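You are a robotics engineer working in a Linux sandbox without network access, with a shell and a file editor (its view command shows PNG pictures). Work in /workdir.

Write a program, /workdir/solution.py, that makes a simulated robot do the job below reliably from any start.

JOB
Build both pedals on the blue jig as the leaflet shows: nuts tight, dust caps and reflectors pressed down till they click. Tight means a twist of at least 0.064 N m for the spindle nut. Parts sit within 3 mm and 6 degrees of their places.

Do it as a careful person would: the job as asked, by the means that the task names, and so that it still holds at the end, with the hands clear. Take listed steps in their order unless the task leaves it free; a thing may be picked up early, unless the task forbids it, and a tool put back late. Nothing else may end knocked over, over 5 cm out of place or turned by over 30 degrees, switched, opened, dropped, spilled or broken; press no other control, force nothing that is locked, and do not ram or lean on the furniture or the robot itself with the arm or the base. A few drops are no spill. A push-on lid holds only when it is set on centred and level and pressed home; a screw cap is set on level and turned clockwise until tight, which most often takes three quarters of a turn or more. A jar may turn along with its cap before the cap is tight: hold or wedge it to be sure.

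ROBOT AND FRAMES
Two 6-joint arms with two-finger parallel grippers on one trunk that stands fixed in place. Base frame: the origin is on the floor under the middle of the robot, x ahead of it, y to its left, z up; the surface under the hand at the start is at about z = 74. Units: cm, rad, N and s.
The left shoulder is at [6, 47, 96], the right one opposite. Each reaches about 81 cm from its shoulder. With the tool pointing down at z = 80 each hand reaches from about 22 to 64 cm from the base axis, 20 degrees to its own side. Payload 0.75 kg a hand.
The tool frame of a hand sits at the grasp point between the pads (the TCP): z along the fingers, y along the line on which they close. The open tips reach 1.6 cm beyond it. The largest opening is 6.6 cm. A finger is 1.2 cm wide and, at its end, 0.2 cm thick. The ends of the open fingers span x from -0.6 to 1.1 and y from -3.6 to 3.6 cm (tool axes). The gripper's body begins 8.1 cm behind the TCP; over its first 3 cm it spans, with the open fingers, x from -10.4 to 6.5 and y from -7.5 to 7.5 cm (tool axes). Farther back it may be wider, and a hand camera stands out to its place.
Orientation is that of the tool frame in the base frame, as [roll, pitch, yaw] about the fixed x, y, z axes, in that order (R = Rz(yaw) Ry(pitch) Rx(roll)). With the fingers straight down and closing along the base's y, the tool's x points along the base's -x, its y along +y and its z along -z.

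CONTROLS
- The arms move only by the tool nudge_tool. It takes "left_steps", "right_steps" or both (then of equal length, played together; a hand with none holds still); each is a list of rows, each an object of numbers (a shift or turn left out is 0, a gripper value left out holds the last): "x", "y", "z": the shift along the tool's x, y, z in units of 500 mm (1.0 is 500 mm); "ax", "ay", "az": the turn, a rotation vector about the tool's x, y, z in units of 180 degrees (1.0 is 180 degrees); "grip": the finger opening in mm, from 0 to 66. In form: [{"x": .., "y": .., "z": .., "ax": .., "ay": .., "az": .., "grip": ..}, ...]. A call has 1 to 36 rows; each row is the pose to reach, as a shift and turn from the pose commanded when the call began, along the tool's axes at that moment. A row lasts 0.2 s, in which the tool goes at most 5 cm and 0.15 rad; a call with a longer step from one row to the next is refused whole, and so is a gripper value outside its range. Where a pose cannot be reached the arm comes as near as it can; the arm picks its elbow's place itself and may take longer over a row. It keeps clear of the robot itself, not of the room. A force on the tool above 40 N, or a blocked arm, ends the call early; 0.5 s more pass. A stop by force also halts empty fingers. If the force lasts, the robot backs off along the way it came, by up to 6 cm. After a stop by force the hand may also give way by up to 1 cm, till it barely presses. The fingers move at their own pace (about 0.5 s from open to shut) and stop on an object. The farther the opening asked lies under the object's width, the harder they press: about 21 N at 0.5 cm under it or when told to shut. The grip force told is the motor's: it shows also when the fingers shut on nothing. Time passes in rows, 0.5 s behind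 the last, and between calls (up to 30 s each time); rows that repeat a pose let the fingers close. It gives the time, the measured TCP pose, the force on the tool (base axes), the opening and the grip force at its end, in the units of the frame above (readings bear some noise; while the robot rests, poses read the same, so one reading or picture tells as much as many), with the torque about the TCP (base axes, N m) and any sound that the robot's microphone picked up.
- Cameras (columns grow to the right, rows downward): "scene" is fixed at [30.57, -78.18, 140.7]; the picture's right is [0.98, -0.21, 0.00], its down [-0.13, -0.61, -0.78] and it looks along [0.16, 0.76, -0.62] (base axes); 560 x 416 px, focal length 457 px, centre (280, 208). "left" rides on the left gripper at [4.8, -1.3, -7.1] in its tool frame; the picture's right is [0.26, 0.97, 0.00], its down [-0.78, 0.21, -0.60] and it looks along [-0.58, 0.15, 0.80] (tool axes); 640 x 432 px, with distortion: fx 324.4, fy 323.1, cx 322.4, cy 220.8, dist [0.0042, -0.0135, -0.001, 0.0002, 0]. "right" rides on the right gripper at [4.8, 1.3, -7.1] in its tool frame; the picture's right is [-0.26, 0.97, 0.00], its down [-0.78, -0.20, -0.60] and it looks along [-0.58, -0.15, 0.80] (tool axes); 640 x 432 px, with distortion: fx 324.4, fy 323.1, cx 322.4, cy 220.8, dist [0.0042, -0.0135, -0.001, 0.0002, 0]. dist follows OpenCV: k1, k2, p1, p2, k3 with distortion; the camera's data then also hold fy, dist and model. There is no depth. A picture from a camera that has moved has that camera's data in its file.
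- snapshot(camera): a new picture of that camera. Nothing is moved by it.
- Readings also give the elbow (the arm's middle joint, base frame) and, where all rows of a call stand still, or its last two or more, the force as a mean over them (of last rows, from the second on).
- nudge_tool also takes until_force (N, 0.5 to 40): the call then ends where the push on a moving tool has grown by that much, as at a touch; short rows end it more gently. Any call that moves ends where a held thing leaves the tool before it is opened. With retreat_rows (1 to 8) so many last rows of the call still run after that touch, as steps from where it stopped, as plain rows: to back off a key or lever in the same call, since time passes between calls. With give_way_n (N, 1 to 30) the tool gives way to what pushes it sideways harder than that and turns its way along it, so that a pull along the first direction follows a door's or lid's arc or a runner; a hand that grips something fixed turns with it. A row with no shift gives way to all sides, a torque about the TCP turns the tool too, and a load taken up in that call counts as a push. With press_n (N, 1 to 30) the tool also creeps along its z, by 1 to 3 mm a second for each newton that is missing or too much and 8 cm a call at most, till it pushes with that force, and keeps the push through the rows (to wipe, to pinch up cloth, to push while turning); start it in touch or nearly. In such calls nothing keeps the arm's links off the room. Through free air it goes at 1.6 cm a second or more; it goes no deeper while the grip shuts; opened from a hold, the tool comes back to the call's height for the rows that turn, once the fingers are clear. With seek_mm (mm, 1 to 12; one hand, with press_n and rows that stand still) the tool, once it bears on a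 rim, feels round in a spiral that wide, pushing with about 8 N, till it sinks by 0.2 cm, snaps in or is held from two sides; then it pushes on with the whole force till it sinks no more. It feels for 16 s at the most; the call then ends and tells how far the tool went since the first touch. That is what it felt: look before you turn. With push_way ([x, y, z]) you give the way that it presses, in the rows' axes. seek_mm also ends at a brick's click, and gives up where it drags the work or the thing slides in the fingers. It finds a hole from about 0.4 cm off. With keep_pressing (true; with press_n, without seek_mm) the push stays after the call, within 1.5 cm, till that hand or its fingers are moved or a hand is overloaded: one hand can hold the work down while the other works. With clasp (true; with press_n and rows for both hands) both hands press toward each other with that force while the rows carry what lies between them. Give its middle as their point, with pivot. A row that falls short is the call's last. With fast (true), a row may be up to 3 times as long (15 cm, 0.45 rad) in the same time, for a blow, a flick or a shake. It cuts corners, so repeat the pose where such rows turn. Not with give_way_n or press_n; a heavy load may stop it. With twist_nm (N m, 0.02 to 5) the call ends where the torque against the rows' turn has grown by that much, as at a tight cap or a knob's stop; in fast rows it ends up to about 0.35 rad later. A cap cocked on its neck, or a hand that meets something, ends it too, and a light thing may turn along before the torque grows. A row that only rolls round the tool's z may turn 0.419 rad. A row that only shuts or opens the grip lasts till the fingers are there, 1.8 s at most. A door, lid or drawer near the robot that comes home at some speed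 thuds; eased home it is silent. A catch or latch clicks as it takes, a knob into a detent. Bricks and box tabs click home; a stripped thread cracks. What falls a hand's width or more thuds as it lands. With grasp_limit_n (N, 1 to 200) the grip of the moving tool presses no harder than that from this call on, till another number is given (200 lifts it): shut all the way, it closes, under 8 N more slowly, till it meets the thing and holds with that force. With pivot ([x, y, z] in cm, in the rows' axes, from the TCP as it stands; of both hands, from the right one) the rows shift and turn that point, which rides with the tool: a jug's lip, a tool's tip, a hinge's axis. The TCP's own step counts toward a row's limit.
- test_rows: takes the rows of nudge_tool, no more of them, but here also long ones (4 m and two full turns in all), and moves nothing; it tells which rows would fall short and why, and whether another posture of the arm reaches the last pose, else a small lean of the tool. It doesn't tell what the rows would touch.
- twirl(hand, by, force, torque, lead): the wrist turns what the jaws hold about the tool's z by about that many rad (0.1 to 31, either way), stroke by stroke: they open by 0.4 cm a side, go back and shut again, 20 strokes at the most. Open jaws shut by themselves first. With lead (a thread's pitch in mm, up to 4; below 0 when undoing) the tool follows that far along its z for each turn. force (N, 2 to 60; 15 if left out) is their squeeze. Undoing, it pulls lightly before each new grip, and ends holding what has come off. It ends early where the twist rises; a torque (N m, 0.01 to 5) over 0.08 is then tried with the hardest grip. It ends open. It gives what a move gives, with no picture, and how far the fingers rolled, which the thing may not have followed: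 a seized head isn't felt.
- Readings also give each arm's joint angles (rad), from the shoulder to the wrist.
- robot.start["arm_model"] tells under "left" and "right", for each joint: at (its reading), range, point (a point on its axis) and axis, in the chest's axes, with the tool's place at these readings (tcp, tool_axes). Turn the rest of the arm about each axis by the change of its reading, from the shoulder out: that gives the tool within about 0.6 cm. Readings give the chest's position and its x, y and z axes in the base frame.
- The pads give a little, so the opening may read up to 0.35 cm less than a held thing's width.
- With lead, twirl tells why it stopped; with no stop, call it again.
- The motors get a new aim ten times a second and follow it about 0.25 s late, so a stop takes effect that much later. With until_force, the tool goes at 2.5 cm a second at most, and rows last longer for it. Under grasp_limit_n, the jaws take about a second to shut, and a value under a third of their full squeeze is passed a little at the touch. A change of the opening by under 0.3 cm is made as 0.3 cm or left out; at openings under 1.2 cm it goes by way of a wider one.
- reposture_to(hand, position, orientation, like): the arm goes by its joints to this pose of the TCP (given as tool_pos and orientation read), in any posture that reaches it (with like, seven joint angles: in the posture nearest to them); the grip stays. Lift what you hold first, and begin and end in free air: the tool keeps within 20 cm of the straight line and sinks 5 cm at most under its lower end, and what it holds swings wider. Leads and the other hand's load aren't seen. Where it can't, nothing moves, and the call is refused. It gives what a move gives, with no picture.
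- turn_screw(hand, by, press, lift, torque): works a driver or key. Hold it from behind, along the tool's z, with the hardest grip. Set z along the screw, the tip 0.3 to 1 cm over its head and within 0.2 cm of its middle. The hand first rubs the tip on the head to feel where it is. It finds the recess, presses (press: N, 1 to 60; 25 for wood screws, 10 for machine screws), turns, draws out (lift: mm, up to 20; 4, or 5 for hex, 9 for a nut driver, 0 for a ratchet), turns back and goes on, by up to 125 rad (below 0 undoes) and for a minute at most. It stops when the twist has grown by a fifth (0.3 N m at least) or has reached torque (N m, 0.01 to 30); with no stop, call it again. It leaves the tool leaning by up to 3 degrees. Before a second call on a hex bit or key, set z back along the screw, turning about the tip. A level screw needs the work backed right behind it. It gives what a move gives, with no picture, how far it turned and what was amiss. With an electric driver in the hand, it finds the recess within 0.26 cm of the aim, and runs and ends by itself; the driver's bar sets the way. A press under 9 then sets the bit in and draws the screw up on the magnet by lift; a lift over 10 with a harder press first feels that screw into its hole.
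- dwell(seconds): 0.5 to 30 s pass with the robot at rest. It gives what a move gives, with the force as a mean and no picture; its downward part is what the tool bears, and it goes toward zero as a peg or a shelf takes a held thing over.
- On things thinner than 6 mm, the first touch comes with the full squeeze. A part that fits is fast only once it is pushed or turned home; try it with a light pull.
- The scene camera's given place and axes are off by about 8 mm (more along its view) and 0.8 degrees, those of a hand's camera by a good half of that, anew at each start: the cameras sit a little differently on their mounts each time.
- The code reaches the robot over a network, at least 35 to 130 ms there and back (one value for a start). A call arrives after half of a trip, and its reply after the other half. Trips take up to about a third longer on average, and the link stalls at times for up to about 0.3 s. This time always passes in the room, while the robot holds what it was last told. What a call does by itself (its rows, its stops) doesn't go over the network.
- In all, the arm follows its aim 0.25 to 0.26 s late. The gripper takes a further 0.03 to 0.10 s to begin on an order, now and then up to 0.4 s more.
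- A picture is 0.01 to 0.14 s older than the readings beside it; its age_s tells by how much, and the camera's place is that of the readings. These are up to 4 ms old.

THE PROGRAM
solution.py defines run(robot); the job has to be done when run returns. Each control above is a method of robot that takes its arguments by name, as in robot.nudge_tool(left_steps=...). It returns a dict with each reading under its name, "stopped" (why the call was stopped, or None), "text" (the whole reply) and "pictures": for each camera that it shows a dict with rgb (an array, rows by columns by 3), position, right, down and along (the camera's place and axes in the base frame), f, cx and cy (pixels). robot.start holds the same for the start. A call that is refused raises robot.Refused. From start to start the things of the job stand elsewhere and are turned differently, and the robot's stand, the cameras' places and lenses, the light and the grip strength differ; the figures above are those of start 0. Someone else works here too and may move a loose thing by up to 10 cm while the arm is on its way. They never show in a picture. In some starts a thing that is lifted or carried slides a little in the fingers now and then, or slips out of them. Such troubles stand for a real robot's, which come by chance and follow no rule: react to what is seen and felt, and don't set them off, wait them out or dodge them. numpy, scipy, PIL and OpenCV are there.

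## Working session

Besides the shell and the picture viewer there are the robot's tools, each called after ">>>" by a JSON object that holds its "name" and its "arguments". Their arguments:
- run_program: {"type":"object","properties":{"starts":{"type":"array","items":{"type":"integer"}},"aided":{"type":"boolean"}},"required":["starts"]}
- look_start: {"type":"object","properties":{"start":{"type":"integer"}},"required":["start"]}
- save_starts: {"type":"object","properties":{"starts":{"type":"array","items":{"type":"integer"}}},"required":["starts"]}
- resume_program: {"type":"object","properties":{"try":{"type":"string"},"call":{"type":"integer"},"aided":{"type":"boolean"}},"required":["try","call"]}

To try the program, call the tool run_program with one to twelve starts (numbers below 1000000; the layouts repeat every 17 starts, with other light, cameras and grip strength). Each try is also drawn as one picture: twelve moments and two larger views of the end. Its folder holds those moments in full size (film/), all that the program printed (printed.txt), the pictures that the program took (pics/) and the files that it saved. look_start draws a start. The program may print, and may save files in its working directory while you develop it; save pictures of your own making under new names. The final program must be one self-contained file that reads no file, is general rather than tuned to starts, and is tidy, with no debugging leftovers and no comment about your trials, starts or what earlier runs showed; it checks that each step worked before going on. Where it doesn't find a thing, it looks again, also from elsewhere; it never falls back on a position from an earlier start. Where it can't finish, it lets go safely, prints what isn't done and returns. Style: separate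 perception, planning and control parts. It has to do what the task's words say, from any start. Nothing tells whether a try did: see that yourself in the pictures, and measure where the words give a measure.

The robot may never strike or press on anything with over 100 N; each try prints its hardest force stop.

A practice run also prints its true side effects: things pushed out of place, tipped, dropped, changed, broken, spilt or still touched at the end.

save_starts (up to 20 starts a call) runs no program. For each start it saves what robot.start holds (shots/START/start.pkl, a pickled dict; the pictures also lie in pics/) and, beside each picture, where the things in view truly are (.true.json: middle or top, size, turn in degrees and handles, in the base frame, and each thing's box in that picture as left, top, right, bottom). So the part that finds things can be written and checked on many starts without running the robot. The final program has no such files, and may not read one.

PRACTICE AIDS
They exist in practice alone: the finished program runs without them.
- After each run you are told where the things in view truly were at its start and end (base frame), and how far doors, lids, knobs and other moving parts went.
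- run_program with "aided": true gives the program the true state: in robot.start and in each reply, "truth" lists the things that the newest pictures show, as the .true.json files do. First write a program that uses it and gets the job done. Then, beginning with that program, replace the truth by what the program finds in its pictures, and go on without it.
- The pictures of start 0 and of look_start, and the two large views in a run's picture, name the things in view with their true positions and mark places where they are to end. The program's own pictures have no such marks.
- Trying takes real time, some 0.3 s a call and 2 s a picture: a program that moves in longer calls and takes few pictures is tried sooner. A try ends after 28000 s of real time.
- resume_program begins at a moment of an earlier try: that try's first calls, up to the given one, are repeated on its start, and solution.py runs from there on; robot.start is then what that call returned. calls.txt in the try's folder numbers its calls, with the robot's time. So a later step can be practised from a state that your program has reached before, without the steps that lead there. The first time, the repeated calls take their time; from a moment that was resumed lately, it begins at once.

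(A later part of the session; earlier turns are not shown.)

```bash
cd /workdir; cat src/p9_skills.py
```

```text
# ======================================================================================
# Control: what one hand does with the parts
# ======================================================================================

THIN = ('seal', 'washer', 'reflector')
GUIDED = 0.5
ON_SHOULDER = 1.05
STROKE = 48 * DEG
NUT_SQUEEZE = 20
NUT_GAPS = (1.05, 1.37)
TIGHT = 0.08


class Worker:
    """The skills of one arm. Each checks its own result and raises a Mishap where that is wrong."""

    TOUCH, JAMMED, BLOCKED = 3.5, 5.5, 14.0
    SLIPS = (spread([0.015, 0.005, 0.015], [0.15, 0.5, 0.15]), spread([0.15, 0.02, 0.15], [1, 5, 1]),
             spread([0.5, 0.03, 0.5], [2, 14, 2]))
    SHIFTS = (spread([0.02, 0.02, 0], [0, 0, 0.3]), spread([0.3, 0.3, 0.03], [1, 1, 5]))

    def __init__(self, robot, scene, planner, hand):
        self.scene, self.planner, self.hand, self.arm = scene, planner, hand, Arm(robot, hand)
        self.load, self.load_gap, self.parked, self.partner = None, 0.0, False, None

    # ----- moving and looking

    def _check(self, done):
        if self.load and self.hand.gap < 0.4 * self.load_gap:
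            part, self.load = self.load, None
            part.lose()
            raise Mishap(f'the {part.name} has left the fingers')
        if not done:
            raise Mishap(f'the {self.hand.name} arm was stopped')

    def move(self, target, step=2.5, **options):
        self._check(self.arm.move(target, step, **options))

    def travel(self, target, grip=None):
        self.parked = False
        path = self.planner.route(self.hand, target, max(self.hand.gap, grip or 0), self.load)
        self._check(self.arm.follow(path, grip=grip))

    def settle(self, target, point, across=0.08, height=0.08, tries=6):
        """Trims until a point of the tool is where it is at a target pose; a blocked tool eases off instead.
        Gives how far over its aim the point has stayed."""
        for left in range(tries, -1, -1):
            error = apply(target, point) - apply(self.hand.tool.pose, point)
            if np.linalg.norm(self.hand.force) > self.BLOCKED:
                self.move(self.hand.tool.pose, free=False)
                break
            if not left or np.hypot(*error[:2]) < across and abs(error[2]) < height:
                break
            self._check(self.arm.edge(point, 0.7 * error[:2], -0.7 * error[2] * (abs(error[2]) > height)))
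        return -error[2]

    def back_off(self, way):
        """Draws the empty fingers back along themselves."""
        target = backed(self.hand.tool.pose, way)
        if self.hand.reaches(target):
            self.arm.move(target, 1.2)

    def park(self):
        if not self.parked:
            spot = np.array([31, 53 * self.hand.side, 103])
            options = [pose(spot, tool_axes(0.25 * self.hand.side, 0.25) @ rz(roll * DEG)) for roll in range(0, 360, 20)]
            self.travel(min(filter(self.hand.reaches, options),
                            key=lambda tool: abs(self.hand.joints_for(tool)[5] - 0.8 * self.hand.joints[5])))
            self.parked = True

    def look(self, skip=None, spun=None):
        """Takes a picture, and fits to it the load, a body that may have spun, and the fixed things.
        A hand sees its own reflector edge on, so how that has slipped is told by the partner while it watches."""
        view = self.scene.view(self.hand)
        if self.load:
            self._follow_load(view, self.SLIPS[:1] if self.load.name == 'reflector' else self.SLIPS)
        if spun:
            self.scene.follow_spin(view, spun)
        self.scene.anchor(view, [skip, spun])
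        if self.load and not self.partner.parked:
            self._follow_load(self.partner.look(spun=spun), self.SLIPS[1:])
        return view

    def _follow_load(self, view, slips):
        view.track(self.load, slips, pose(apply(self.load.pose, self.load.grasp.point), self.hand.tool.pose[:3, :3]))
        if self.load.name == 'reflector':
            self._square(np.cross(EZ, self.load.grasp.tool[:3, 1]), 0.1 * DEG)

    def watch(self, part):
        """Comes to look at a part in the partner's hand, along the line on which the fingers close on it."""
        across = part.holder.tool.pose[:3, 1] * [1, 1, 0]
        sight = across * np.sign(across @ (part.position - self.hand.shoulder)) - 0.6 * EZ
        with contextlib.suppress(Mishap):
            self.travel(self.planner.vantage(part.position, 30, sight, [self.hand])[1], 6.6)

    # ----- taking and putting down

    def inspect(self, part, grasp):
        """Goes near a part and finds out exactly how it stands."""
        self.travel(self.planner.grasp_pose(part.pose, grasp, 1), grasp.opening)
        view = self.look(part)
        self.scene.check_loose(view, part)
        if part.parent:
            self._sight(part, view)
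        elif not self.scene.spot(part, [view], part.centre, 18):
            raise Mishap(f'the {part.name} is no longer there')

    def _sight(self, part, view):
        """Fits a part that is about to be taken; it is gone if neither its edges nor its colours show.
        A reflector in its holder can only stand as the slot does."""
        slotted = part.name == 'reflector' and part.parent is not None
        support = view.track(part, self.SHIFTS[:1] if slotted else self.SHIFTS, pose(part.centre), 0.4)
        if support < 0.4 and view.count > 12 and (support < 0.15 or view.presence(part) < 0.85):
            part.lose()
            raise Mishap(f'the {part.name} is no longer there')

    def pick(self, part, grasp):
        def target(share=0.0):
            return self.planner.grasp_pose(part.pose, grasp, share)

        pad, planned, before = apply(inverse(grasp.tool), grasp.point), target(), target(0.6)
        self.travel(before, grasp.opening)
        try:
            self._sight(part, self.look(part))
            self.move(target(0.3), 1.2)
            self._sight(part, self.look(part))
            self.move(raised(target(0.04), 0.25), 0.8)
            self.settle(raised(target(), 0.25), pad, 0.12, 0.2, 3)
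            self._sight(part, self.look(part))
            if self.settle(raised(target(), -0.15 * (part.parent is None and part.name in THIN)), pad) > 0.6:
                raise Mishap(f'something keeps the fingers from the {part.name}')
            self.arm.grip(0, 2, grasp_limit_n=GRIP_LIMITS.get(part.name, 200))
            if not max(0.12, grasp.width - 0.36) < self.hand.gap < grasp.width + 0.3:
                self.arm.grip(grasp.opening)
                part.loosen(self.SHIFTS[1], pose(part.centre))
                raise Mishap(f'the fingers missed the {part.name}')
            self._lift(part, grasp)
        except Mishap:
            part.failures.append(planned)
            self.arm.move(before, 1.2)
            raise

    def _lift(self, part, grasp):
        """Lifts a gripped part clear. If it jams in its holder and takes the tray along, both are put back."""
        tray, gripped = part.parent, self.hand.tool.pose
        self._take_up(part, grasp)
        self.move(raised(gripped, LIFT), 0.6)
        if tray and self.hand.force[2] < -self.JAMMED and self.scene.view(self.hand).match([tray])[0] < 0.6:
            self.move(gripped, 0.4, free=False)
            self._let_go().reset(tray, part.home, self.SHIFTS[0])
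            part.state = 'free'
            tray.loosen(SHOVES[0])
            raise Mishap(f'the {part.name} jams in its holder')
        self.look()

    def _take_up(self, part, grasp):
        """From now on the part rides with the tool, centred and squared by the pads."""
        tool, tray = self.hand.tool, part.parent
        part.attach(tool)
        part.local = part.local @ pose(grasp.point, turn(grasp.skew)) @ pose(-grasp.point)
        part.loosen(spread([0.05, 0.15, 0.05], 1.5 + np.linalg.norm(grasp.skew) / DEG / 4), pose(apply(part.pose, grasp.point), tool.pose[:3, :3]))
        local, rows = part.seen_from(tool)
        self.scene.belief.observe((rows[:3] - skew(local[:3, :3] @ grasp.point) @ rows[3:])[1], -apply(local, grasp.point)[1], 0.02)
        part.state, part.holder, part.grasp = 'held', self.hand, grasp
        self.load, self.load_gap = part, self.hand.gap
        self._square(EZ, DEG)
        if tray:
            tray.loosen(spread([0.08, 0.08, 0], [0, 0, 0.3]))

    def _square(self, way, doubt):
        """Takes in that a direction of the load lies along the pads."""
        local, rows = self.load.seen_from(self.hand.tool)
        way = local[:3, :3] @ way
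        self.scene.belief.observe(-(skew(way) @ rows[3:])[1], -way[1], doubt)

    def _let_go(self):
        part, self.load = self.load, None
        self.arm.grip(max(part.grasp.width + 1.0, 1.6))
        part.holder = None
        return part

    def set_down(self, goal):
        """Puts the load on the table."""
        def target(height):
            tool = goal @ inverse(self.load.local)
            return raised(tool, height + max(0, TABLE - apply(tool, PAD)[:, 2].min()))

        self.travel(target(LIFT))
        self.look()
        self.move(target(0.5), 0.6)
        self.settle(target(0.4), self.load.local[:3, 3], 0.3, 0.15, 3)
        for height in (0.0, -0.25, -0.5):
            self.move(target(height), 0.3, free=False)
            if self.hand.force[2] > self.TOUCH:
                break
        self.move(target(0), 0.3, free=False)
        part = self._let_go()
        part.reset(None, goal, self.SHIFTS[1])
        part.state = 'free'
        self.back_off(STAND_OFF)
        if not self.scene.spot(part, [self.look(part)], part.centre, 18):
            raise Mishap(f'the {part.name} did not stay where it was put')

    # ----- fitting

    def _offset(self, place):
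        """How far the load lies beside the way into its place, and the height of its foot there. What counts is
        the point that meets the rim or, once the place guides the load, the point that the fingers hold."""
        local = inverse(place.base.pose) @ self.load.pose
        depth = place.fit.entry - local[2, 3]
        along = self.load.grasp.point[2] if depth > GUIDED else max(depth, 0)
        beside = (apply(local, along * EZ) - place.local(0)[:3, 3]) * [1, 1, 0]
        return place.base.pose[:3, :3] @ beside, local[2, 3]

    def _feel(self, place, rise=0.0):
        """The offset as a picture shows it while the load may be moving the pedal, and how far that is lifted."""
        place.pedal.rock(0 if place.kind == 'spindle' else 1.2, rise)
        self.look(spun=place.pedal.body)
        found = *self._offset(place), place.pedal.sway.local[2, 3]
        place.pedal.rock(0)
        return found

    def _caught(self, place, target):
        """Whether the nut has caught its thread: lifted a little, it then takes the spindle along."""
        for aim in (0.35, 0.55, 0.75):
            self.move(target(place.fit.entry + aim), 0.6, free=False)
            if self._offset(place)[1] > place.fit.entry + 0.25:
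                break
        _, height, rise = self._feel(place, 0.3)
        return rise > max(0.2, height - place.fit.entry + 0.25)

    def _sink(self, place, target, aim):
        """Lowers the load until it is deep enough to let go, or bears on something."""
        fit, stride = place.fit, 0.9
        while aim > fit.release - 0.8:
            aim = max(aim - stride, fit.release) if aim > fit.release else aim - 0.25
            self.move(target(aim), 0.3 if stride < 1 else 0.4, free=False, rest=0)
            height = self._offset(place)[1]
            if height < fit.release + 0.15 or (self.hand.force[2] > self.TOUCH and height - aim > 0.25) or height - aim > 1:
                return
            stride = 0.3 if height - aim > 0.25 or height > fit.entry - 0.3 else 1.2

    def find_flats(self, goal):
        """Looks at the shoulder of the held spindle in several lights, while it hangs upright over its goal."""
        views = []
        for angle in (-25 * DEG, 25 * DEG, 0):
            tool = raised(goal @ pose(axes=rz(angle)) @ inverse(self.load.local), 4.5)
            if not angle or self.hand.reaches(tool) and self.planner.room(self.hand, tool, self.hand.gap)[0] > 1.5:
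                self.travel(tool)
                views.append(self.look())
        with self.scene.recalling():
            self.scene.find_flats(self.load, views)

    def _twists(self, place, start, span):
        """Turns about the socket, in small steps from a start to either side, for which there is room and reach."""
        pivot, tool, steps = place.pose(0), self.hand.tool.pose, []
        for way in (1, -1):
            for angle in way * np.arange(3, span + 1, 3) * DEG:
                turned = pivot @ pose(axes=rz(angle)) @ inverse(pivot) @ tool
                if not self.hand.reaches(turned) or self.planner.room(self.hand, turned, self.hand.gap)[0] < 0.8:
                    break
                steps.append(start + angle)
            steps += steps[-2::-1] if way > 0 else []
        return steps + [start]

    def insert(self, place, goal):
        """Lowers the load into its place. Where it meets a rim it is lifted off, moved over and lowered again.
        The tool keeps the load upright until that is guided; from then on the load may pivot in the pads.
        A spindle that bears on its shoulder is twisted until it sinks."""
        def target(height):
            upright, held = place.pose(height, yaw + twist), self.load.grasp.point
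            axes = (upright @ inverse(self.load.local if hold is None else hold))[:3, :3]
            return pose(apply(upright, held) + lead - axes @ apply(self.load.local, held), axes)

        fit, yaw, clicks = place.fit, place.yaw_of(goal), self.arm.clicks
        hold, lead, twist = None, np.zeros(3), 0.0
        self.travel(target(fit.entry + 1.6))
        if place.end and not self.partner.load:
            self.partner.watch(self.load)
        self.look(spun=place.pedal.body)
        height = fit.entry
        self.move(target(height + 0.9), 0.6)
        self.look()
        for hop in range(18):
            self.move(target(height + 0.4), 0.6, free=False, rest=0)
            if hop == 0:
                lead -= 0.7 * self._feel(place)[0]
            before = self.load.local if hold is None else hold
            self._sink(place, target, height + 0.4)
            beside, height, _ = self._feel(place)
            deep = height < fit.deep + 0.025 * hop * (place.kind in SNAPS)
            inside = place.kind in SNAPS and self.arm.clicks > clicks or deep and np.linalg.norm(beside) < fit.snug * (1 + hop / 8)
            if self._caught(place, target) if place.kind == 'nut' and not (inside and hop > 8) else inside:
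                break
            lead = np.clip(lead - 0.5 * beside, -0.6, 0.6)
            hold = before if height < fit.entry - GUIDED else None
            if place.kind == 'spindle' and height < ON_SHOULDER:
                for twist in self._twists(place, twist, 33 if hop % 4 == 3 else 9):
                    self.move(target(height - 0.6), 0.6, free=False, rest=0)
                    if self._offset(place)[1] < height - 0.3:
                        height -= 0.6
                        break
        else:
            self.move(target(fit.entry + 1.6), 0.6, free=False)
            raise Mishap(f'the {place.kind} does not go in')
        hold = before
        self.move(target(height), 0.3, free=False)
        self._leave(place, yaw, clicks)

    def _leave(self, place, yaw, clicks):
        """Lets go of the load and sees that it has come to rest in its place."""
        part = self._let_go()
        place.clicked = place.kind in SNAPS and self.arm.clicks > clicks
        place.take(yaw)
        place.pedal.seat.loosen(spread([0.02, 0.02, 0], [0.1, 0.1, 0]))
        for way in (3.5, 3.0):
            self.back_off(way)
            if self.scene.confirms(self.look(part, place.pedal.body), part):
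                return
        part.lose()
        raise Mishap(f'the {part.name} is not in its place')

    # ----- working on what is built

    def press(self, part, pedal, axes):
        """Presses a part's top with shut fingertips, ever harder, and tells whether it clicked.
        The push aims at the socket, so that it doesn't rock the spindle, and begins only in firm touch."""
        def target(height):
            return pad_pose(part.top + height * EZ, axes, 0.02)

        def on_top():
            beside = apply(self.hand.tool.pose, tip) - apply(target(0), tip)
            return beside[2] > -0.35 and np.hypot(*beside[:2]) < 0.6

        tip, clicks = pad_point(axes, 0.02), self.arm.clicks
        self.travel(target(2))
        self.arm.grip(0, grasp_limit_n=200)
        self.look(spun=pedal.body)
        self.move(target(0.6), 0.6)
        self.look(spun=pedal.body)
        self.settle(target(0.35), tip, 0.08, 0.15, 4)
        for depth in np.arange(0.1, 0.5, 0.05):
            self.settle(target(-depth), tip, tries=1)
            if self.hand.force[2] > self.TOUCH + 1 and apply(self.hand.tool.pose, tip)[2] < apply(target(0.25), tip)[2]:
                break
        touch, way = self.hand.tool.pose, unit(pedal.seat.position - apply(target(0), tip))
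        for force in range(16, SNAPS[part.name].force + 1, 8):
            if self.arm.clicks > clicks or not (
                    on_top() and self.arm.push(touch, tip, way, [*np.linspace(5, force, 1 + force // 5), force, force, force / 2, 4])):
                break
        slid = self.arm.clicks == clicks and not on_top()
        self.move(target(2), 0.8)
        if slid:
            part.failures.append(target(0))
            raise Mishap(f'the fingertips slid off the {part.name}')
        return self.arm.clicks > clicks

    def sweep(self, body, by, end, axes):
        """Pushes the body round on its spindle by an angle."""
        def target(angle):
            return push_pose(body.pose, angle, np.sign(by), end, axes)

        start = -RUN_UP * np.sign(by)
        self.travel(raised(target(start), 3))
        self.arm.grip(0, grasp_limit_n=200)
        before = body.local
        self.look(spun=body)
        by -= turn_vector(body.local[:3, :3] @ before[:3, :3].T)[2]
        self.move(target(start), 0.8)
        self.settle(target(start), FINGER_TIP * EZ, 0.3, 0.15, 3)
        angles = np.linspace(start, by, 2 + int(abs(by - start) / (4 * DEG)))
        last = target(by + start / 3)
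        self._check(self.arm.follow([self.hand.joints_for(target(angle)) for angle in angles[1:]], free=False))
        body.local = body.local @ pose(axes=rz(by))
        self.move(raised(last, 3), 0.8)
        self.look(spun=body)

    def centre_washer(self, pedal, axes):
        """Pinches a washer to the middle. The fingertips have to pass just over the barrel's rim,
        so they go higher after meeting the barrel, and lower after missing it."""
        def target(height):
            return pad_pose(apply(pedal.sway.pose, height * EZ), axes, 0.08)

        height = NUT_HOME - 0.1
        self.travel(backed(target(height), 4), 3.2)
        self.look(spun=pedal.body)
        self.move(backed(target(height), 1.5), 1.2)
        self.look(spun=pedal.body)
        self.move(target(height), 0.8)
        for _ in range(8):
            self.settle(target(height), pad_point(axes, 0.08), 0.15, 0.05, 4)
            self.arm.grip(0, 3, grasp_limit_n=NUT_SQUEEZE)
            height += 0.06 if self.hand.gap > 2 * WASHER_RADIUS + 0.1 else -0.06
            self.arm.grip(3.2)
        self.back_off(4)

    def _twist(self, idle):
        """How much harder than in idle strokes the fingers twist; a high reading is repeated, as one alone is noisy."""
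        if len(idle) < 5:
            return 0.0
        readings = [self.hand.torque[2] - np.median(idle)]
        while len(readings) < 5 and np.mean(readings) > TIGHT / 2:
            self.arm.wait()
            readings.append(self.hand.torque[2] - np.median(idle))
        return np.mean(readings)

    def _stroke(self, target, step, idle):
        """Grips the nut and turns it on in steps, small ones once it resists; tells whether it got tight."""
        done, turned = self.arm.grip(0, grasp_limit_n=NUT_SQUEEZE), 0.0
        while self.hand.gap > NUT_GAPS[0]:
            self._check(done)
            twist = self._twist(idle)
            resists = twist > TIGHT / 2
            if twist < TIGHT and turned >= STROKE + 12 * DEG * resists:
                idle += [] if resists else [self.hand.torque[2]]
                break
            ahead = turned + 6 * DEG if resists else min(turned + step, STROKE)
            angles = np.linspace(turned, ahead, 2 + int((ahead - turned) / (8.1 * DEG)))[1:]
            done = self.arm.follow([self.hand.joints_for(raised(target(angle), -0.15)) for angle in angles], free=False, rest=0)
            if twist >= TIGHT and turned > 0:
                return True
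            turned = ahead
        return False

    def screw(self, nut, pedal, axes, idle, strokes):
        """Runs the nut down by some strokes and tells whether it got tight; idle gathers the twist of free strokes.
        Fingers that have slid off the nut draw back before they open, and then grip lower.
        They grip higher while their gap is that of the washer under it."""
        def target(turned):
            middle = max(nut.local[2, 3] + 0.3, NUT_HOME + 0.5) + lift
            return pad_pose(apply(pedal.sway.pose, middle * EZ), rz(-turned) @ axes, 0.4)

        lift, wide, missed = 0.0, 0, 0
        for stroke in range(strokes):
            if stroke == 0 or missed:
                self.travel(backed(target(0), 4), 2.3)
                self.look(spun=pedal.body)
                self.move(backed(target(0), 1.5), 1.2)
            if stroke % 4 == 0 or missed:
                nut.loosen(spread([0, 0, 0.03 + 0.1 * missed], [0, 0, 15]))
                view = self.look(spun=pedal.body)
                if missed > 2 and not self.scene.confirms(view, nut):
                    nut.lose()
                    raise Mishap('the nut has come off')
            self.move(target(0), 2.9)
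            self.settle(target(0), pad_point(axes, 0.4), 0.15, 0.1, 4)
            near = nut.local[2, 3] < NUT_HOME + 0.14
            try:
                tight, gap = self._stroke(target, STROKE / 4 if near else STROKE, idle), self.hand.gap
            finally:
                if self.hand.gap < NUT_GAPS[0]:
                    self.back_off(3)
                self.arm.grip(2.3)
            if tight:
                return True
            wide, missed = (wide + 1) * (gap > NUT_GAPS[1]), (missed + 1) * (gap < NUT_GAPS[0])
            lift = np.clip(lift + 0.05 * (wide > 3) - 0.08 * (missed > 0), -0.3, 0.2)
            if not missed:
                closing = (inverse(pedal.sway.pose) @ self.hand.tool.pose)[:2, 1]
                nut.local = pose(max(nut.local[2, 3] - NUT_PITCH / 6, NUT_HOME) * EZ, rz(math.atan2(*closing[::-1])))
        return False
```

```bash
cd /workdir; cat src/p6_scene.py
```

```text
# ======================================================================================
# Perception: finding the things
# ======================================================================================

PALETTE = ('table', 'wood', 'jig', 'green', 'orange', 'black', 'white')
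TELLTALE = {'body': 'green', 'cap': 'black', 'seal': 'black'}
HEADED = ('spindle', 'body', 'cap', 'reflector')
BACKDROPS = {'table': 0.05, 'wood': 0.12, 'jig': 0.25, 'plate': 0.14}
TABLE_AREA = np.array([[22.0, -60.0], [92.0, 60.0]])
CELL = 0.4
FARTHEST = 74.0
SPINS = tuple(spread(0.003, [0.03, 0.03, degrees]) for degrees in (1.5, 6, 14))
SHOVES = (spread([0.5, 0.5, 0], [0, 0, 2]), spread([1.5, 1.5, 0], [0, 0, 6]))
LEVEL, LEANING = spread([0.4, 0.4, 0.04], [1, 1, 8]), spread(0.4, 8)

# A pose that a loose part may have, with its agreement with the views and the doubt about it.
Guess = collections.namedtuple('Guess', 'agreement pose doubt')


class Mishap(Exception):
    """A step went wrong; the text says how."""


def grown(mask, pixels):
    return cv2.dilate(mask.astype(np.uint8), np.ones((2 * pixels + 1,) * 2, np.uint8)) > 0


def table_grid(height):
    return np.stack(np.meshgrid(*(np.arange(low, high, CELL) for low, high in TABLE_AREA.T), [float(height)], indexing='ij'), -1)[:, :, 0]


def on_table(points):
    return np.all((points[..., :2] > TABLE_AREA[0]) & (points[..., :2] < TABLE_AREA[1]), axis=-1)


class HandView(View):
    """A picture by a hand's camera, with the colour class of each pixel and what the fingers leave free."""

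    def __init__(self, picture, hand, things):
        super().__init__(picture, hand.camera, things + hand.fingers)
        self.hand, self.reading, self.gap = hand, camera_pose(picture) @ inverse(hand.mount), hand.gap
        self.recall()
        self.fit(hand.fingers)

    def recall(self, things=None):
        """Puts the hand back, in the belief, to where it took this picture, and takes up things found since."""
        self.hand.moved_to(self.reading, self.gap)
        if things is not None:
            self.things = things + self.hand.fingers
        return self

    def free(self):
        covered = sum(self.silhouette(finger.shape.solids, finger.pose) for finger in self.hand.fingers)
        return ~grown(covered, 8)

    def classes(self):
        """Each pixel's place in the palette; the table tells the light's colour."""
        smooth = cv2.GaussianBlur(self.features, (0, 0), 0.8)
        table = self.free & (np.abs(smooth - NOMINAL[COLOUR_ID['table']]) < [0.45, 0.12, 0.17]).all(2)
        if table.mean() > 0.03:
            smooth -= (np.median(smooth[table], axis=0) - NOMINAL[COLOUR_ID['table']]) * [1, 0.6, 0.6]
        errors = [np.square(smooth - NOMINAL[COLOUR_ID[name]]) @ np.float32([0.3, 1, 1]) for name in PALETTE]
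        return np.argmin(errors, axis=0).astype(np.uint8)

    def coloured(self, name):
        return self.free & (self.classes == PALETTE.index(name))

    def _backdrop(self):
        """The colour of the bare top that each pixel should show, or -1 where a known thing is in the way."""
        expected = np.where(on_table(self.on_level(np.indices(self.size).T, TABLE)), COLOUR_ID['table'], -1)
        solids = [(thing, k, thing.pose) for thing in self.things for k in range(len(thing.shape.solids))]
        for thing, k, place in sorted(solids, key=lambda one: apply(one[2], one[0].shape.solids[one[1]])[:, 2].max()):
            solid = thing.shape.solids[k]
            expected[self.silhouette([solid], place) > 0] = -1
            if (thing.name, k) in (('tray', 0), ('jig', 0), ('jig', 1)):
                expected[self.silhouette([solid[solid[:, 2] == solid[:, 2].max()]], place) > 0] = thing.shape.colours[k]
        return expected

    def evidence(self, kind):
        """Per pixel, from 1 where a part of a kind seems to show to -1 where a bare top does; 0 where that can't be told.
        A part with no colour of its own shows by differing from the top around it by more than that top varies."""
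        expected, smooth = self._backdrop(), cv2.GaussianBlur(self.features, (0, 0), 1.0)
        result = np.zeros(expected.shape, np.float32)
        for name, variation in BACKDROPS.items():
            area = self.free & ~grown(expected != COLOUR_ID[name], 3)
            if kind in TELLTALE:
                result[area] = (2.0 * self.coloured(TELLTALE[kind])[area] - 1) * ((name, TELLTALE[kind]) != ('plate', 'black'))
            elif area.any():
                filled = np.where(area[..., None], self.rgb, np.median(self.rgb[area], axis=0).astype(np.uint8))
                change = (smooth - colour_features(cv2.medianBlur(filled, 51)))[area]
                change[:, 0] *= np.where(change[:, 0] > 0, 0.7, 0.3)
                result[area] = np.clip(2 * np.linalg.norm(change, axis=1) / variation - 2, -0.6, 1)
        return cv2.GaussianBlur(result, (0, 0), 1.0)

    def washer_offset(self, top, nut):
        """How far a washer lies beside the point where its top belongs, by the brass that shows around the nut."""
        span = np.arange(-1.5, 1.51, 0.04)
        offsets = np.stack(np.meshgrid(span, span, [0.0], indexing='ij'), -1)[:, :, 0]
        votes = 2.0 * (self.coloured('wood') | self.coloured('orange')) - 1
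        votes[grown(self.silhouette(nut.shape.solids, nut.pose), 1)] = 0
        radii = np.linalg.norm(offsets, axis=2)
        votes = cv2.remap(votes, self.pixels(top + offsets).astype(np.float32), None, cv2.INTER_LINEAR)
        scores = cv2.filter2D(votes, -1, 1.0 * (radii < WASHER_RADIUS), borderType=cv2.BORDER_CONSTANT) - 20 * radii
        return offsets[np.unravel_index(np.argmax(scores), scores.shape)]

    def shading_errors(self, spindle, rolls):
        """How badly each roll of a spindle explains the light across its shoulder: even on the flats, smooth elsewhere."""
        eye, across = apply(inverse(spindle.pose), self.camera.position), np.linspace(-0.93, 0.93, 60)
        angles = math.atan2(eye[1], eye[0]) + np.arcsin(across)
        points = np.array([[SHOULDER_RADIUS * rz(angle)[:, 0] + z * EZ for angle in angles] for z in np.linspace(1.4, 1.75, 12)])
        pixels = self.pixels(apply(spindle.pose, points)).astype(np.float32)
        light, errors = cv2.remap(self.features, pixels, None, cv2.INTER_LINEAR).mean(0), []
        for roll in rolls:
            flats = [np.clip(0.5 + (np.cos(angles - roll) * end - math.cos(HALF_FLAT)) / 0.05, 0, 1) for end in (1, -1)]
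            terms = np.column_stack([*flats, np.vander(across, 5) * (1 - sum(flats))[:, None]])
            errors.append(np.sum((light - terms @ np.linalg.lstsq(terms, light, rcond=1e-4)[0]) ** 2))
        return np.log(np.array(errors) + 1e-4)


class Hunt:
    """Searches the evidence of some views for the poses of a part that agree with it best."""

    def __init__(self, scene, part, views):
        self.shape, self.ways, self.rng = part.shape, RESTS[part.name] + LANDINGS[part.name], np.random.default_rng(0)
        self.maps = [(view, view.recall(scene.things).camera.pose, view.evidence(part.name)) for view in views]
        self.points = self.rng.permutation(part.shape.surface(part.shape.radius / 8)[len(part.shape.points):])[:70] - part.shape.middle
        self.faces = 2 / np.ptp(part.shape.points, axis=0) / np.sum(1 / np.ptp(part.shape.points, axis=0))
        self.grid = table_grid(0)
        self.grid[..., 2] = scene.level_at(self.grid.reshape(-1, 3)).reshape(self.grid.shape[:2])

    def _levels(self, points):
        cells = np.clip(np.round((points[..., :2] - TABLE_AREA[0]) / CELL), 0, np.subtract(self.grid.shape[:2], 1)).astype(int)
        return self.grid[cells[..., 0], cells[..., 1], 2]

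    def _evidence(self, points):
        """For each view that may show some rows of points, its place and its evidence at them."""
        middle = points.mean((0, 1))
        for view, camera, evidence in self.maps:
            if np.ptp(points[..., 1]) > 60 or view.inside(view.project(apply(inverse(camera), middle)), -120):
                pixels = view.project(apply(inverse(camera), points)).astype(np.float32)
                yield camera[:3, 3], cv2.remap(evidence, pixels, None, cv2.INTER_LINEAR)

    def agreement(self, middles, axes):
        """How much evidence each of many poses covers, less a toll for sinking into a top or hovering over it."""
        points = middles[:, None] + self.points @ axes.transpose(0, 2, 1)
        heights = np.sort(points[..., 2] - self._levels(points), axis=1)
        toll = np.maximum(-heights[:, 2] - 0.1, 0) * 0.3 + np.maximum(heights[:, 0] - 0.2, 0) * 0.06
        return sum(evidence.mean(1) * (np.abs(np.einsum('ij,ijk->ik', unit(middles - eye), axes)) @ self.faces)
                   for eye, evidence in self._evidence(points)) - toll

    def _seeds(self, near, within):
        """The points on or over the tops where the views agree most that something is."""
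        layers = np.array([self.grid + share * self.shape.radius * EZ for share in (0.1, 0.4, 1)])
        values = np.array([cv2.blur(sum(evidence for _, evidence in self._evidence(layer)), (2, 2)) for layer in layers])
        values[:, (np.linalg.norm((self.grid - near)[..., :2], axis=2) > within) | (self.grid[..., 0] > FARTHEST)] = 0
        for _ in range(8):
            best = np.unravel_index(np.argmax(values), values.shape)
            if values[best] < 0.25:
                return
            yield layers[best]
            values[np.linalg.norm((layers - layers[best])[..., :2], axis=3) < max(self.shape.radius * 0.7, 2)] = 0

    def _evolve(self, middles, axes, level):
        """Improves poses by ever smaller random changes, on their level or in all ways, and gives the best."""
        for size in (1, 1, 0.7, 0.5, 0.35, 0.25, 0.15):
            scores = self.agreement(middles, axes)
            best = np.argsort(-scores)[:10][np.arange(240) % 10]
            shifts, turns = self.rng.normal(size=(2, 240, 3)) * size * (np.arange(240) >= 10)[:, None]
            shifts, turns = (shifts * [1, 1, 0], turns * EZ) if level else (shifts, turns)
            middles = middles[best] + shifts * (0.3 + 0.1 * self.shape.radius)
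            axes = Rotation.from_rotvec(turns * 0.25).as_matrix() @ axes[best]
        return Guess(scores.max(), pose(middles[0] - axes[0] @ self.shape.middle, axes[0]), LEVEL if level else LEANING)

    def guesses(self, near, within):
        """The poses near a point that agree best, the best first."""
        found = []
        for seed, way in itertools.product(self._seeds(near, within), self.ways):
            axes = Rotation.from_rotvec(np.outer(self.rng.uniform(0, 2 * math.pi, 600), EZ)).as_matrix() @ way
            middles = seed - np.einsum('ijk,ik->ij', axes, self.rng.choice(self.points, 600))
            middles[:, 2] = self._levels(middles) + apply(resting(self.shape, way, 0 * EZ), self.shape.middle)[2]
            found.append(self._evolve(middles, axes, True))
            if self._levels(middles).max() > TABLE or self._levels(seed + 2 * self.shape.radius * unit(middles - seed)).max() > TABLE:
                found.append(self._evolve(middles, axes, False))
        return sorted((guess for guess in found if guess.agreement > 0.1), key=lambda guess: -guess.agreement)

    def leads(self, near, within):
        """The best poses at a few separate spots."""
        leads = []
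        for guess in self.guesses(near, within):
            if all(np.linalg.norm(apply(guess.pose - lead, self.shape.middle)[:2]) > self.shape.radius + 2 for lead in leads):
                leads.append(guess.pose)
        return leads[:3]


def best_patch(views, colour, level, patch, rim, yaws, allowed=lambda places: True):
    """The pose on the table at which a patch of a colour, with other colours in a rim round it, fits the views best.
    Patch and rim are rectangles given by two corners."""
    grid = table_grid(level)
    votes, seen = np.zeros(grid.shape[:2]), np.zeros(grid.shape[:2])
    for view in views:
        pixels = view.recall().pixels(grid).astype(np.float32)
        visible, coloured = (cv2.remap(mask.astype(np.uint8), pixels, None, cv2.INTER_NEAREST)
                             for mask in (view.free, view.coloured(colour)))
        votes, seen = votes + 2.0 * coloured - visible, seen + visible
    span = np.arange(-62, 63) * CELL
    best = (-np.inf, None)
    for yaw in yaws:
        local = np.stack(np.meshgrid(span, span, indexing='ij'), -1) @ rz(yaw)[:2, :2]
        inner, outer = (np.all((local > corners[0]) & (local < corners[1]), axis=2) for corners in (patch, rim))
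        score = cv2.filter2D(votes / (seen + 0.5), -1, 2.0 * inner - outer, borderType=cv2.BORDER_CONSTANT)
        place = np.unravel_index(np.argmax(np.where(allowed(grid), score, -np.inf)), score.shape)
        best = max(best, (score[place] / outer.sum(), pose(grid[place], rz(yaw))), key=lambda pair: pair[0])
    return best


class Part(Thing):
    """A part of a pedal. Its state is 'lost', 'free', 'held' or 'built'; a held one has a holder and a grasp.
    Most have a home on a tray. Failures are the tool's poses at which it could not be taken."""

    def __init__(self, belief, kind):
        super().__init__(belief, kind, SHAPES[kind], None, pose(), spread(0, 0))
        self.state, self.holder, self.grasp = 'lost', None, None
        self.tray, self.home, self.failures = None, None, []

    @property
    def centre(self):
        return apply(self.pose, self.shape.middle)

    @property
    def top(self):
        return apply(self.pose, self.shape.points[:, 2].max() * EZ)

    def lose(self):
        self.attach(None)
        self.state, self.holder = 'lost', None


class Pedal:
    """One socket of the jig. A spindle rocks in it under a push, so all that is built rides on a frame that may sway."""

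    def __init__(self, jig, side):
        self.side, self.body = side, None
        self.seat = Frame(jig.belief, jig, pose((0, side * SOCKET_Y, SOCKET_FLOOR)), spread(0.03, [0.4, 0.4, 0]))
        self.sway = Frame(jig.belief, self.seat, pose(), spread(0, 0))

    def rock(self, degrees, rise=0.0):
        """Expects the spindle upright and seated, give or take an angle and a height."""
        self.sway.reset(self.seat, pose(), spread([degrees / 60, degrees / 60, degrees / 30 + rise], [degrees, degrees, 0]))

    @property
    def yaw(self):
        """The body's turn against the jig's own axes; in line with the jig it is a quarter turn."""
        return math.atan2(self.body.local[1, 0], self.body.local[0, 0])


class Scene:
    """The hands, the fixed things and the parts, as far as they are known."""

    def __init__(self, robot):
        self.robot, self.belief = robot, Belief()
        self.hands = [Hand(self.belief, name, robot.start) for name in ('left', 'right')]
        self.jig = Thing(self.belief, 'jig', jig_shape(), None, pose(), spread(0, 0))
        self.leaflet = Thing(self.belief, 'leaflet', leaflet_shape(), None, pose(), spread(0, 0))
        self.trays = {side: Thing(self.belief, 'tray', tray_shape(side), None, pose(), spread(0, 0)) for side in (1, -1)}
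        self.kits = {side: [Part(self.belief, name.strip(' 12')) for name in (*TRAY_PLACES, 'body', 'cap')] for side in (1, -1)}
        self.parts = self.kits[1] + self.kits[-1]
        self.pedals = {side: Pedal(self.jig, side) for side in (1, -1)}
        self.fixed = []

    @property
    def floor(self):
        """The height over which only known things stand."""
        return TABLE if self.fixed else TABLE + 16

    @property
    def things(self):
        return self.fixed + [part for part in self.parts if part.state != 'lost']

    def other(self, hand):
        return self.hands[1 - self.hands.index(hand)]

    def view(self, hand):
        return HandView(self.robot.snapshot(camera=hand.name)['pictures'][hand.name], hand, self.things + self.other(hand).fingers)

    @contextlib.contextmanager
    def recalling(self):
        """Lets older views be used, and afterwards puts the hands back where they are."""
        yield
        for hand in self.hands:
            hand.moved_to(hand.latest, hand.gap)

    @contextlib.contextmanager
    def imagining(self, moves):
        """Lets parts stand elsewhere for a while; each move is a part, a parent frame and a pose in it."""
        before = [(part, part.parent, part.local) for part, _, _ in moves]
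        for part, parent, local in moves:
            part.parent, part.local = parent, local
        try:
            yield
        finally:
            for part, parent, local in before:
                part.parent, part.local = parent, local

    def group(self, base):
        """A fixed thing with the parts that stand in it."""
        def root(frame):
            return root(frame.parent) if frame.parent else frame
        return [thing for thing in self.things if root(thing) is base]

    def anchor(self, view, skip=()):
        """Fits the jig and the trays with what they hold, which also tells where the hand is. A tray may have been shoved."""
        supports = []
        for base in (self.jig, *self.trays.values()):
            supports.append((view.fit([thing for thing in self.group(base) if thing not in skip]), view.count))
            if base is not self.jig and supports[-1][0] < 0.25 and view.count > 150:
                view.track(base, SHOVES, pose(apply(base.pose, base.shape.middle)), 0.65)
        return sum(support * count for support, count in supports) / (sum(count for _, count in supports) + 1)

    def lay_out(self, views):
        """Finds the jig, the trays with their parts and the leaflet in views from above; tells whether it did."""
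        rough = spread([1.0, 1.0, 0.01], [0.01, 0.01, 3])
        score, place = best_patch(views, 'jig', TABLE + JIG_TOP, ((-1.8, -9.2), (1.8, 9.2)), ((-4, -12), (4, 12)),
                                  np.arange(-88, 90, 4) * DEG)
        self.jig.reset(None, shifted(place, -JIG_TOP * EZ), rough)
        for side, tray in self.trays.items():
            found, place = best_patch(views, 'wood', TABLE + TRAY_HEIGHT, ((-11.5, -12.5), (11.5, 12.5)), ((-14, -15), (14, 15)),
                                      np.arange(-45, 46, 3) * DEG, lambda at: side * (at[..., 1] - self.jig.position[1]) > 5)
            tray.reset(None, place @ pose(-tray.shape.centres[0] * [1, 1, 0]), rough)
            score = min(score, found)
            for part, at in zip(self.kits[side], TRAY_PLACES.values()):
                yaw = {'nut': 30, 'reflector': 90}.get(part.name, 0) * DEG
                doubt = spread(0.03, 0.3) if part.name == 'reflector' else spread([0.06, 0.06, 0.02], [0.5, 0.5, 2])
                part.reset(tray, pose(np.multiply(at, [1, side, 1]), rz(yaw)), doubt)
                part.state, part.tray, part.home = 'free', tray, part.local
        if score < 0.15:
            return False
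        self.fixed = [self.jig, *self.trays.values()]
        views = sorted(views, key=lambda view: -np.sum(view.coloured('wood')) - 4 * np.sum(view.coloured('jig')))
        supports = [self.anchor(view.recall(self.things)) for view in views]
        _, place = best_patch(views, 'white', TABLE, ((0, -21), (5, 21)), ((-3, -23), (5, 23)), np.arange(-30, 31, 3) * DEG,
                              lambda at: at[..., 0] > self.jig.position[0] + 5)
        self.leaflet.reset(None, place, rough)
        self.fixed.append(self.leaflet)
        for view in views:
            view.recall(self.things).fit([self.leaflet])
        return np.median(supports) > 0.5

    def level_at(self, points):
        """The height of the table, tray or jig under each point."""
        levels = np.full(len(points), TABLE)
        for thing, solid in ((self.trays[1], 0), (self.trays[-1], 0), (self.jig, 0), (self.jig, 1)):
            corners, local = thing.shape.solids[solid], apply(inverse(thing.pose), points)
            over = np.all((local > corners.min(0))[:, :2] & (local < corners.max(0))[:, :2], axis=1)
            levels[over] = thing.position[2] + corners[:, 2].max()
        return levels

    def _fit_guess(self, part, guess, views):
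        """Fits a guess to the views that show most of it; gives the mean support and how like the part it looks."""
        part.reset(None, guess.pose, guess.doubt)
        areas = [np.sum(view.recall().silhouette(part.shape.solids, guess.pose) & view.free) for view in views]
        fits = [(view.recall(self.things + [part]).fit([part], 0.3), view.count, view.likeness(part, self.belief.zero()))
                for view in (views[k] for k in np.argsort(areas)[::-1][:3] if areas[k] > 0.15 * max(areas))]
        supports, counts, likenesses = np.reshape(fits, (-1, 3)).T
        return np.array([supports, likenesses]) @ counts / max(counts.sum(), 1) * (counts.sum() >= 14)

    def spot(self, part, views, near=np.zeros(3), within=np.inf):
        """Looks for a loose part as it lay last, in its holder and among what the views leave unexplained.
        Tells whether it was found. A part that is alike at both ends is taken to face up, or else toward the robot."""
        def merit(guess):
            with self.belief.trying():
                support, likeness = self._fit_guess(part, guess, views)
                agreement = hunt.agreement(part.centre[None], part.pose[None, :3, :3])[0]
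            return (support + 0.6 * likeness + 0.6 * agreement / scale - 0.08 * (guess.doubt is LEANING)) * (support > 0.5)

        last, part.state = part.pose, 'lost'
        hunt = Hunt(self, part, views)
        guesses = hunt.guesses(near, within)
        scale = max([0.5] + [guess.agreement for guess in guesses])
        guesses = [guess for guess in guesses[:7] if guess.agreement > 0.4 * scale]
        if on_table(last[:3, 3]) and last[2, 3] < TABLE + 6:
            guesses.append(Guess(0, last, LEVEL))
        guesses += [guess._replace(pose=flipped(part.shape, guess.pose)) for guess in guesses if part.name in HEADED]
        if part.tray and np.linalg.norm(((home := part.tray.pose @ part.home)[:3, 3] - near)[:2]) < within:
            guesses.append(Guess(0, home, LEVEL))
        merits = [merit(guess) for guess in guesses]
        if max(merits, default=0) <= 0:
            return False
        self._fit_guess(part, guesses[np.argmax(merits)], views)
        if part.name not in HEADED and part.axis @ (EZ - EX / 2) < 0:
            part.local = part.local @ pose(2 * part.shape.middle, INVERTED)
        if part.name == 'spindle':
            self.find_flats(part, views)
        part.state = 'free'
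        return True

    @staticmethod
    def find_flats(spindle, views):
        """Rolls a spindle about its axis to where some views show its flats."""
        rolls = np.arange(-90, 90, 2) * DEG
        errors = sum(view.recall().shading_errors(spindle, rolls) for view in views)
        spindle.local = spindle.local @ pose(axes=rz(rolls[np.argmin(errors + 0.01 * np.abs(rolls))]))

    @staticmethod
    def confirms(view, part):
        """Whether a view shows a part where it is thought to be, by its edges and its colours.
        The collar under a seal has the same edges and mirrors dark things, so a seal has to show more clearly."""
        return view.fit([part]) * view.presence(part) > (0.6 if part.name == 'seal' else 0.22)

    def follow_spin(self, view, body):
        """Fits a body that may have turned on its spindle. If it has turned far, the green in the view tells how far."""
        def overlap(by):
            covered = (view.silhouette(body.shape.solids, body.pose @ pose(axes=rz(by))) > 0) & clear
            return 2 * np.sum(covered & view.coloured('green')) - np.sum(covered)

        if view.track(body, SPINS, body.pose, 0.55) < 0.55:
            before, clear = body.local, view.free.copy()
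            for other in self.things:
                if other.name == 'body' and other is not body:
                    clear &= view.silhouette(other.shape.solids, other.pose) == 0
            body.local = before @ pose(axes=rz(max(np.arange(-90, 90, 5) * DEG, key=overlap)))
            if view.track(body, SPINS[1:], body.pose, 0.55) < 0.55:
                body.local = before

    def check_loose(self, view, skip):
        """Gives up the places of loose parts that should show in a view and don't: they have been moved."""
        for part in self.parts:
            if part.state == 'free' and part.parent is None and part is not skip and part.name in TELLTALE:
                if view.fit([part]) < 0.3 and view.count > 45:
                    part.lose()
```

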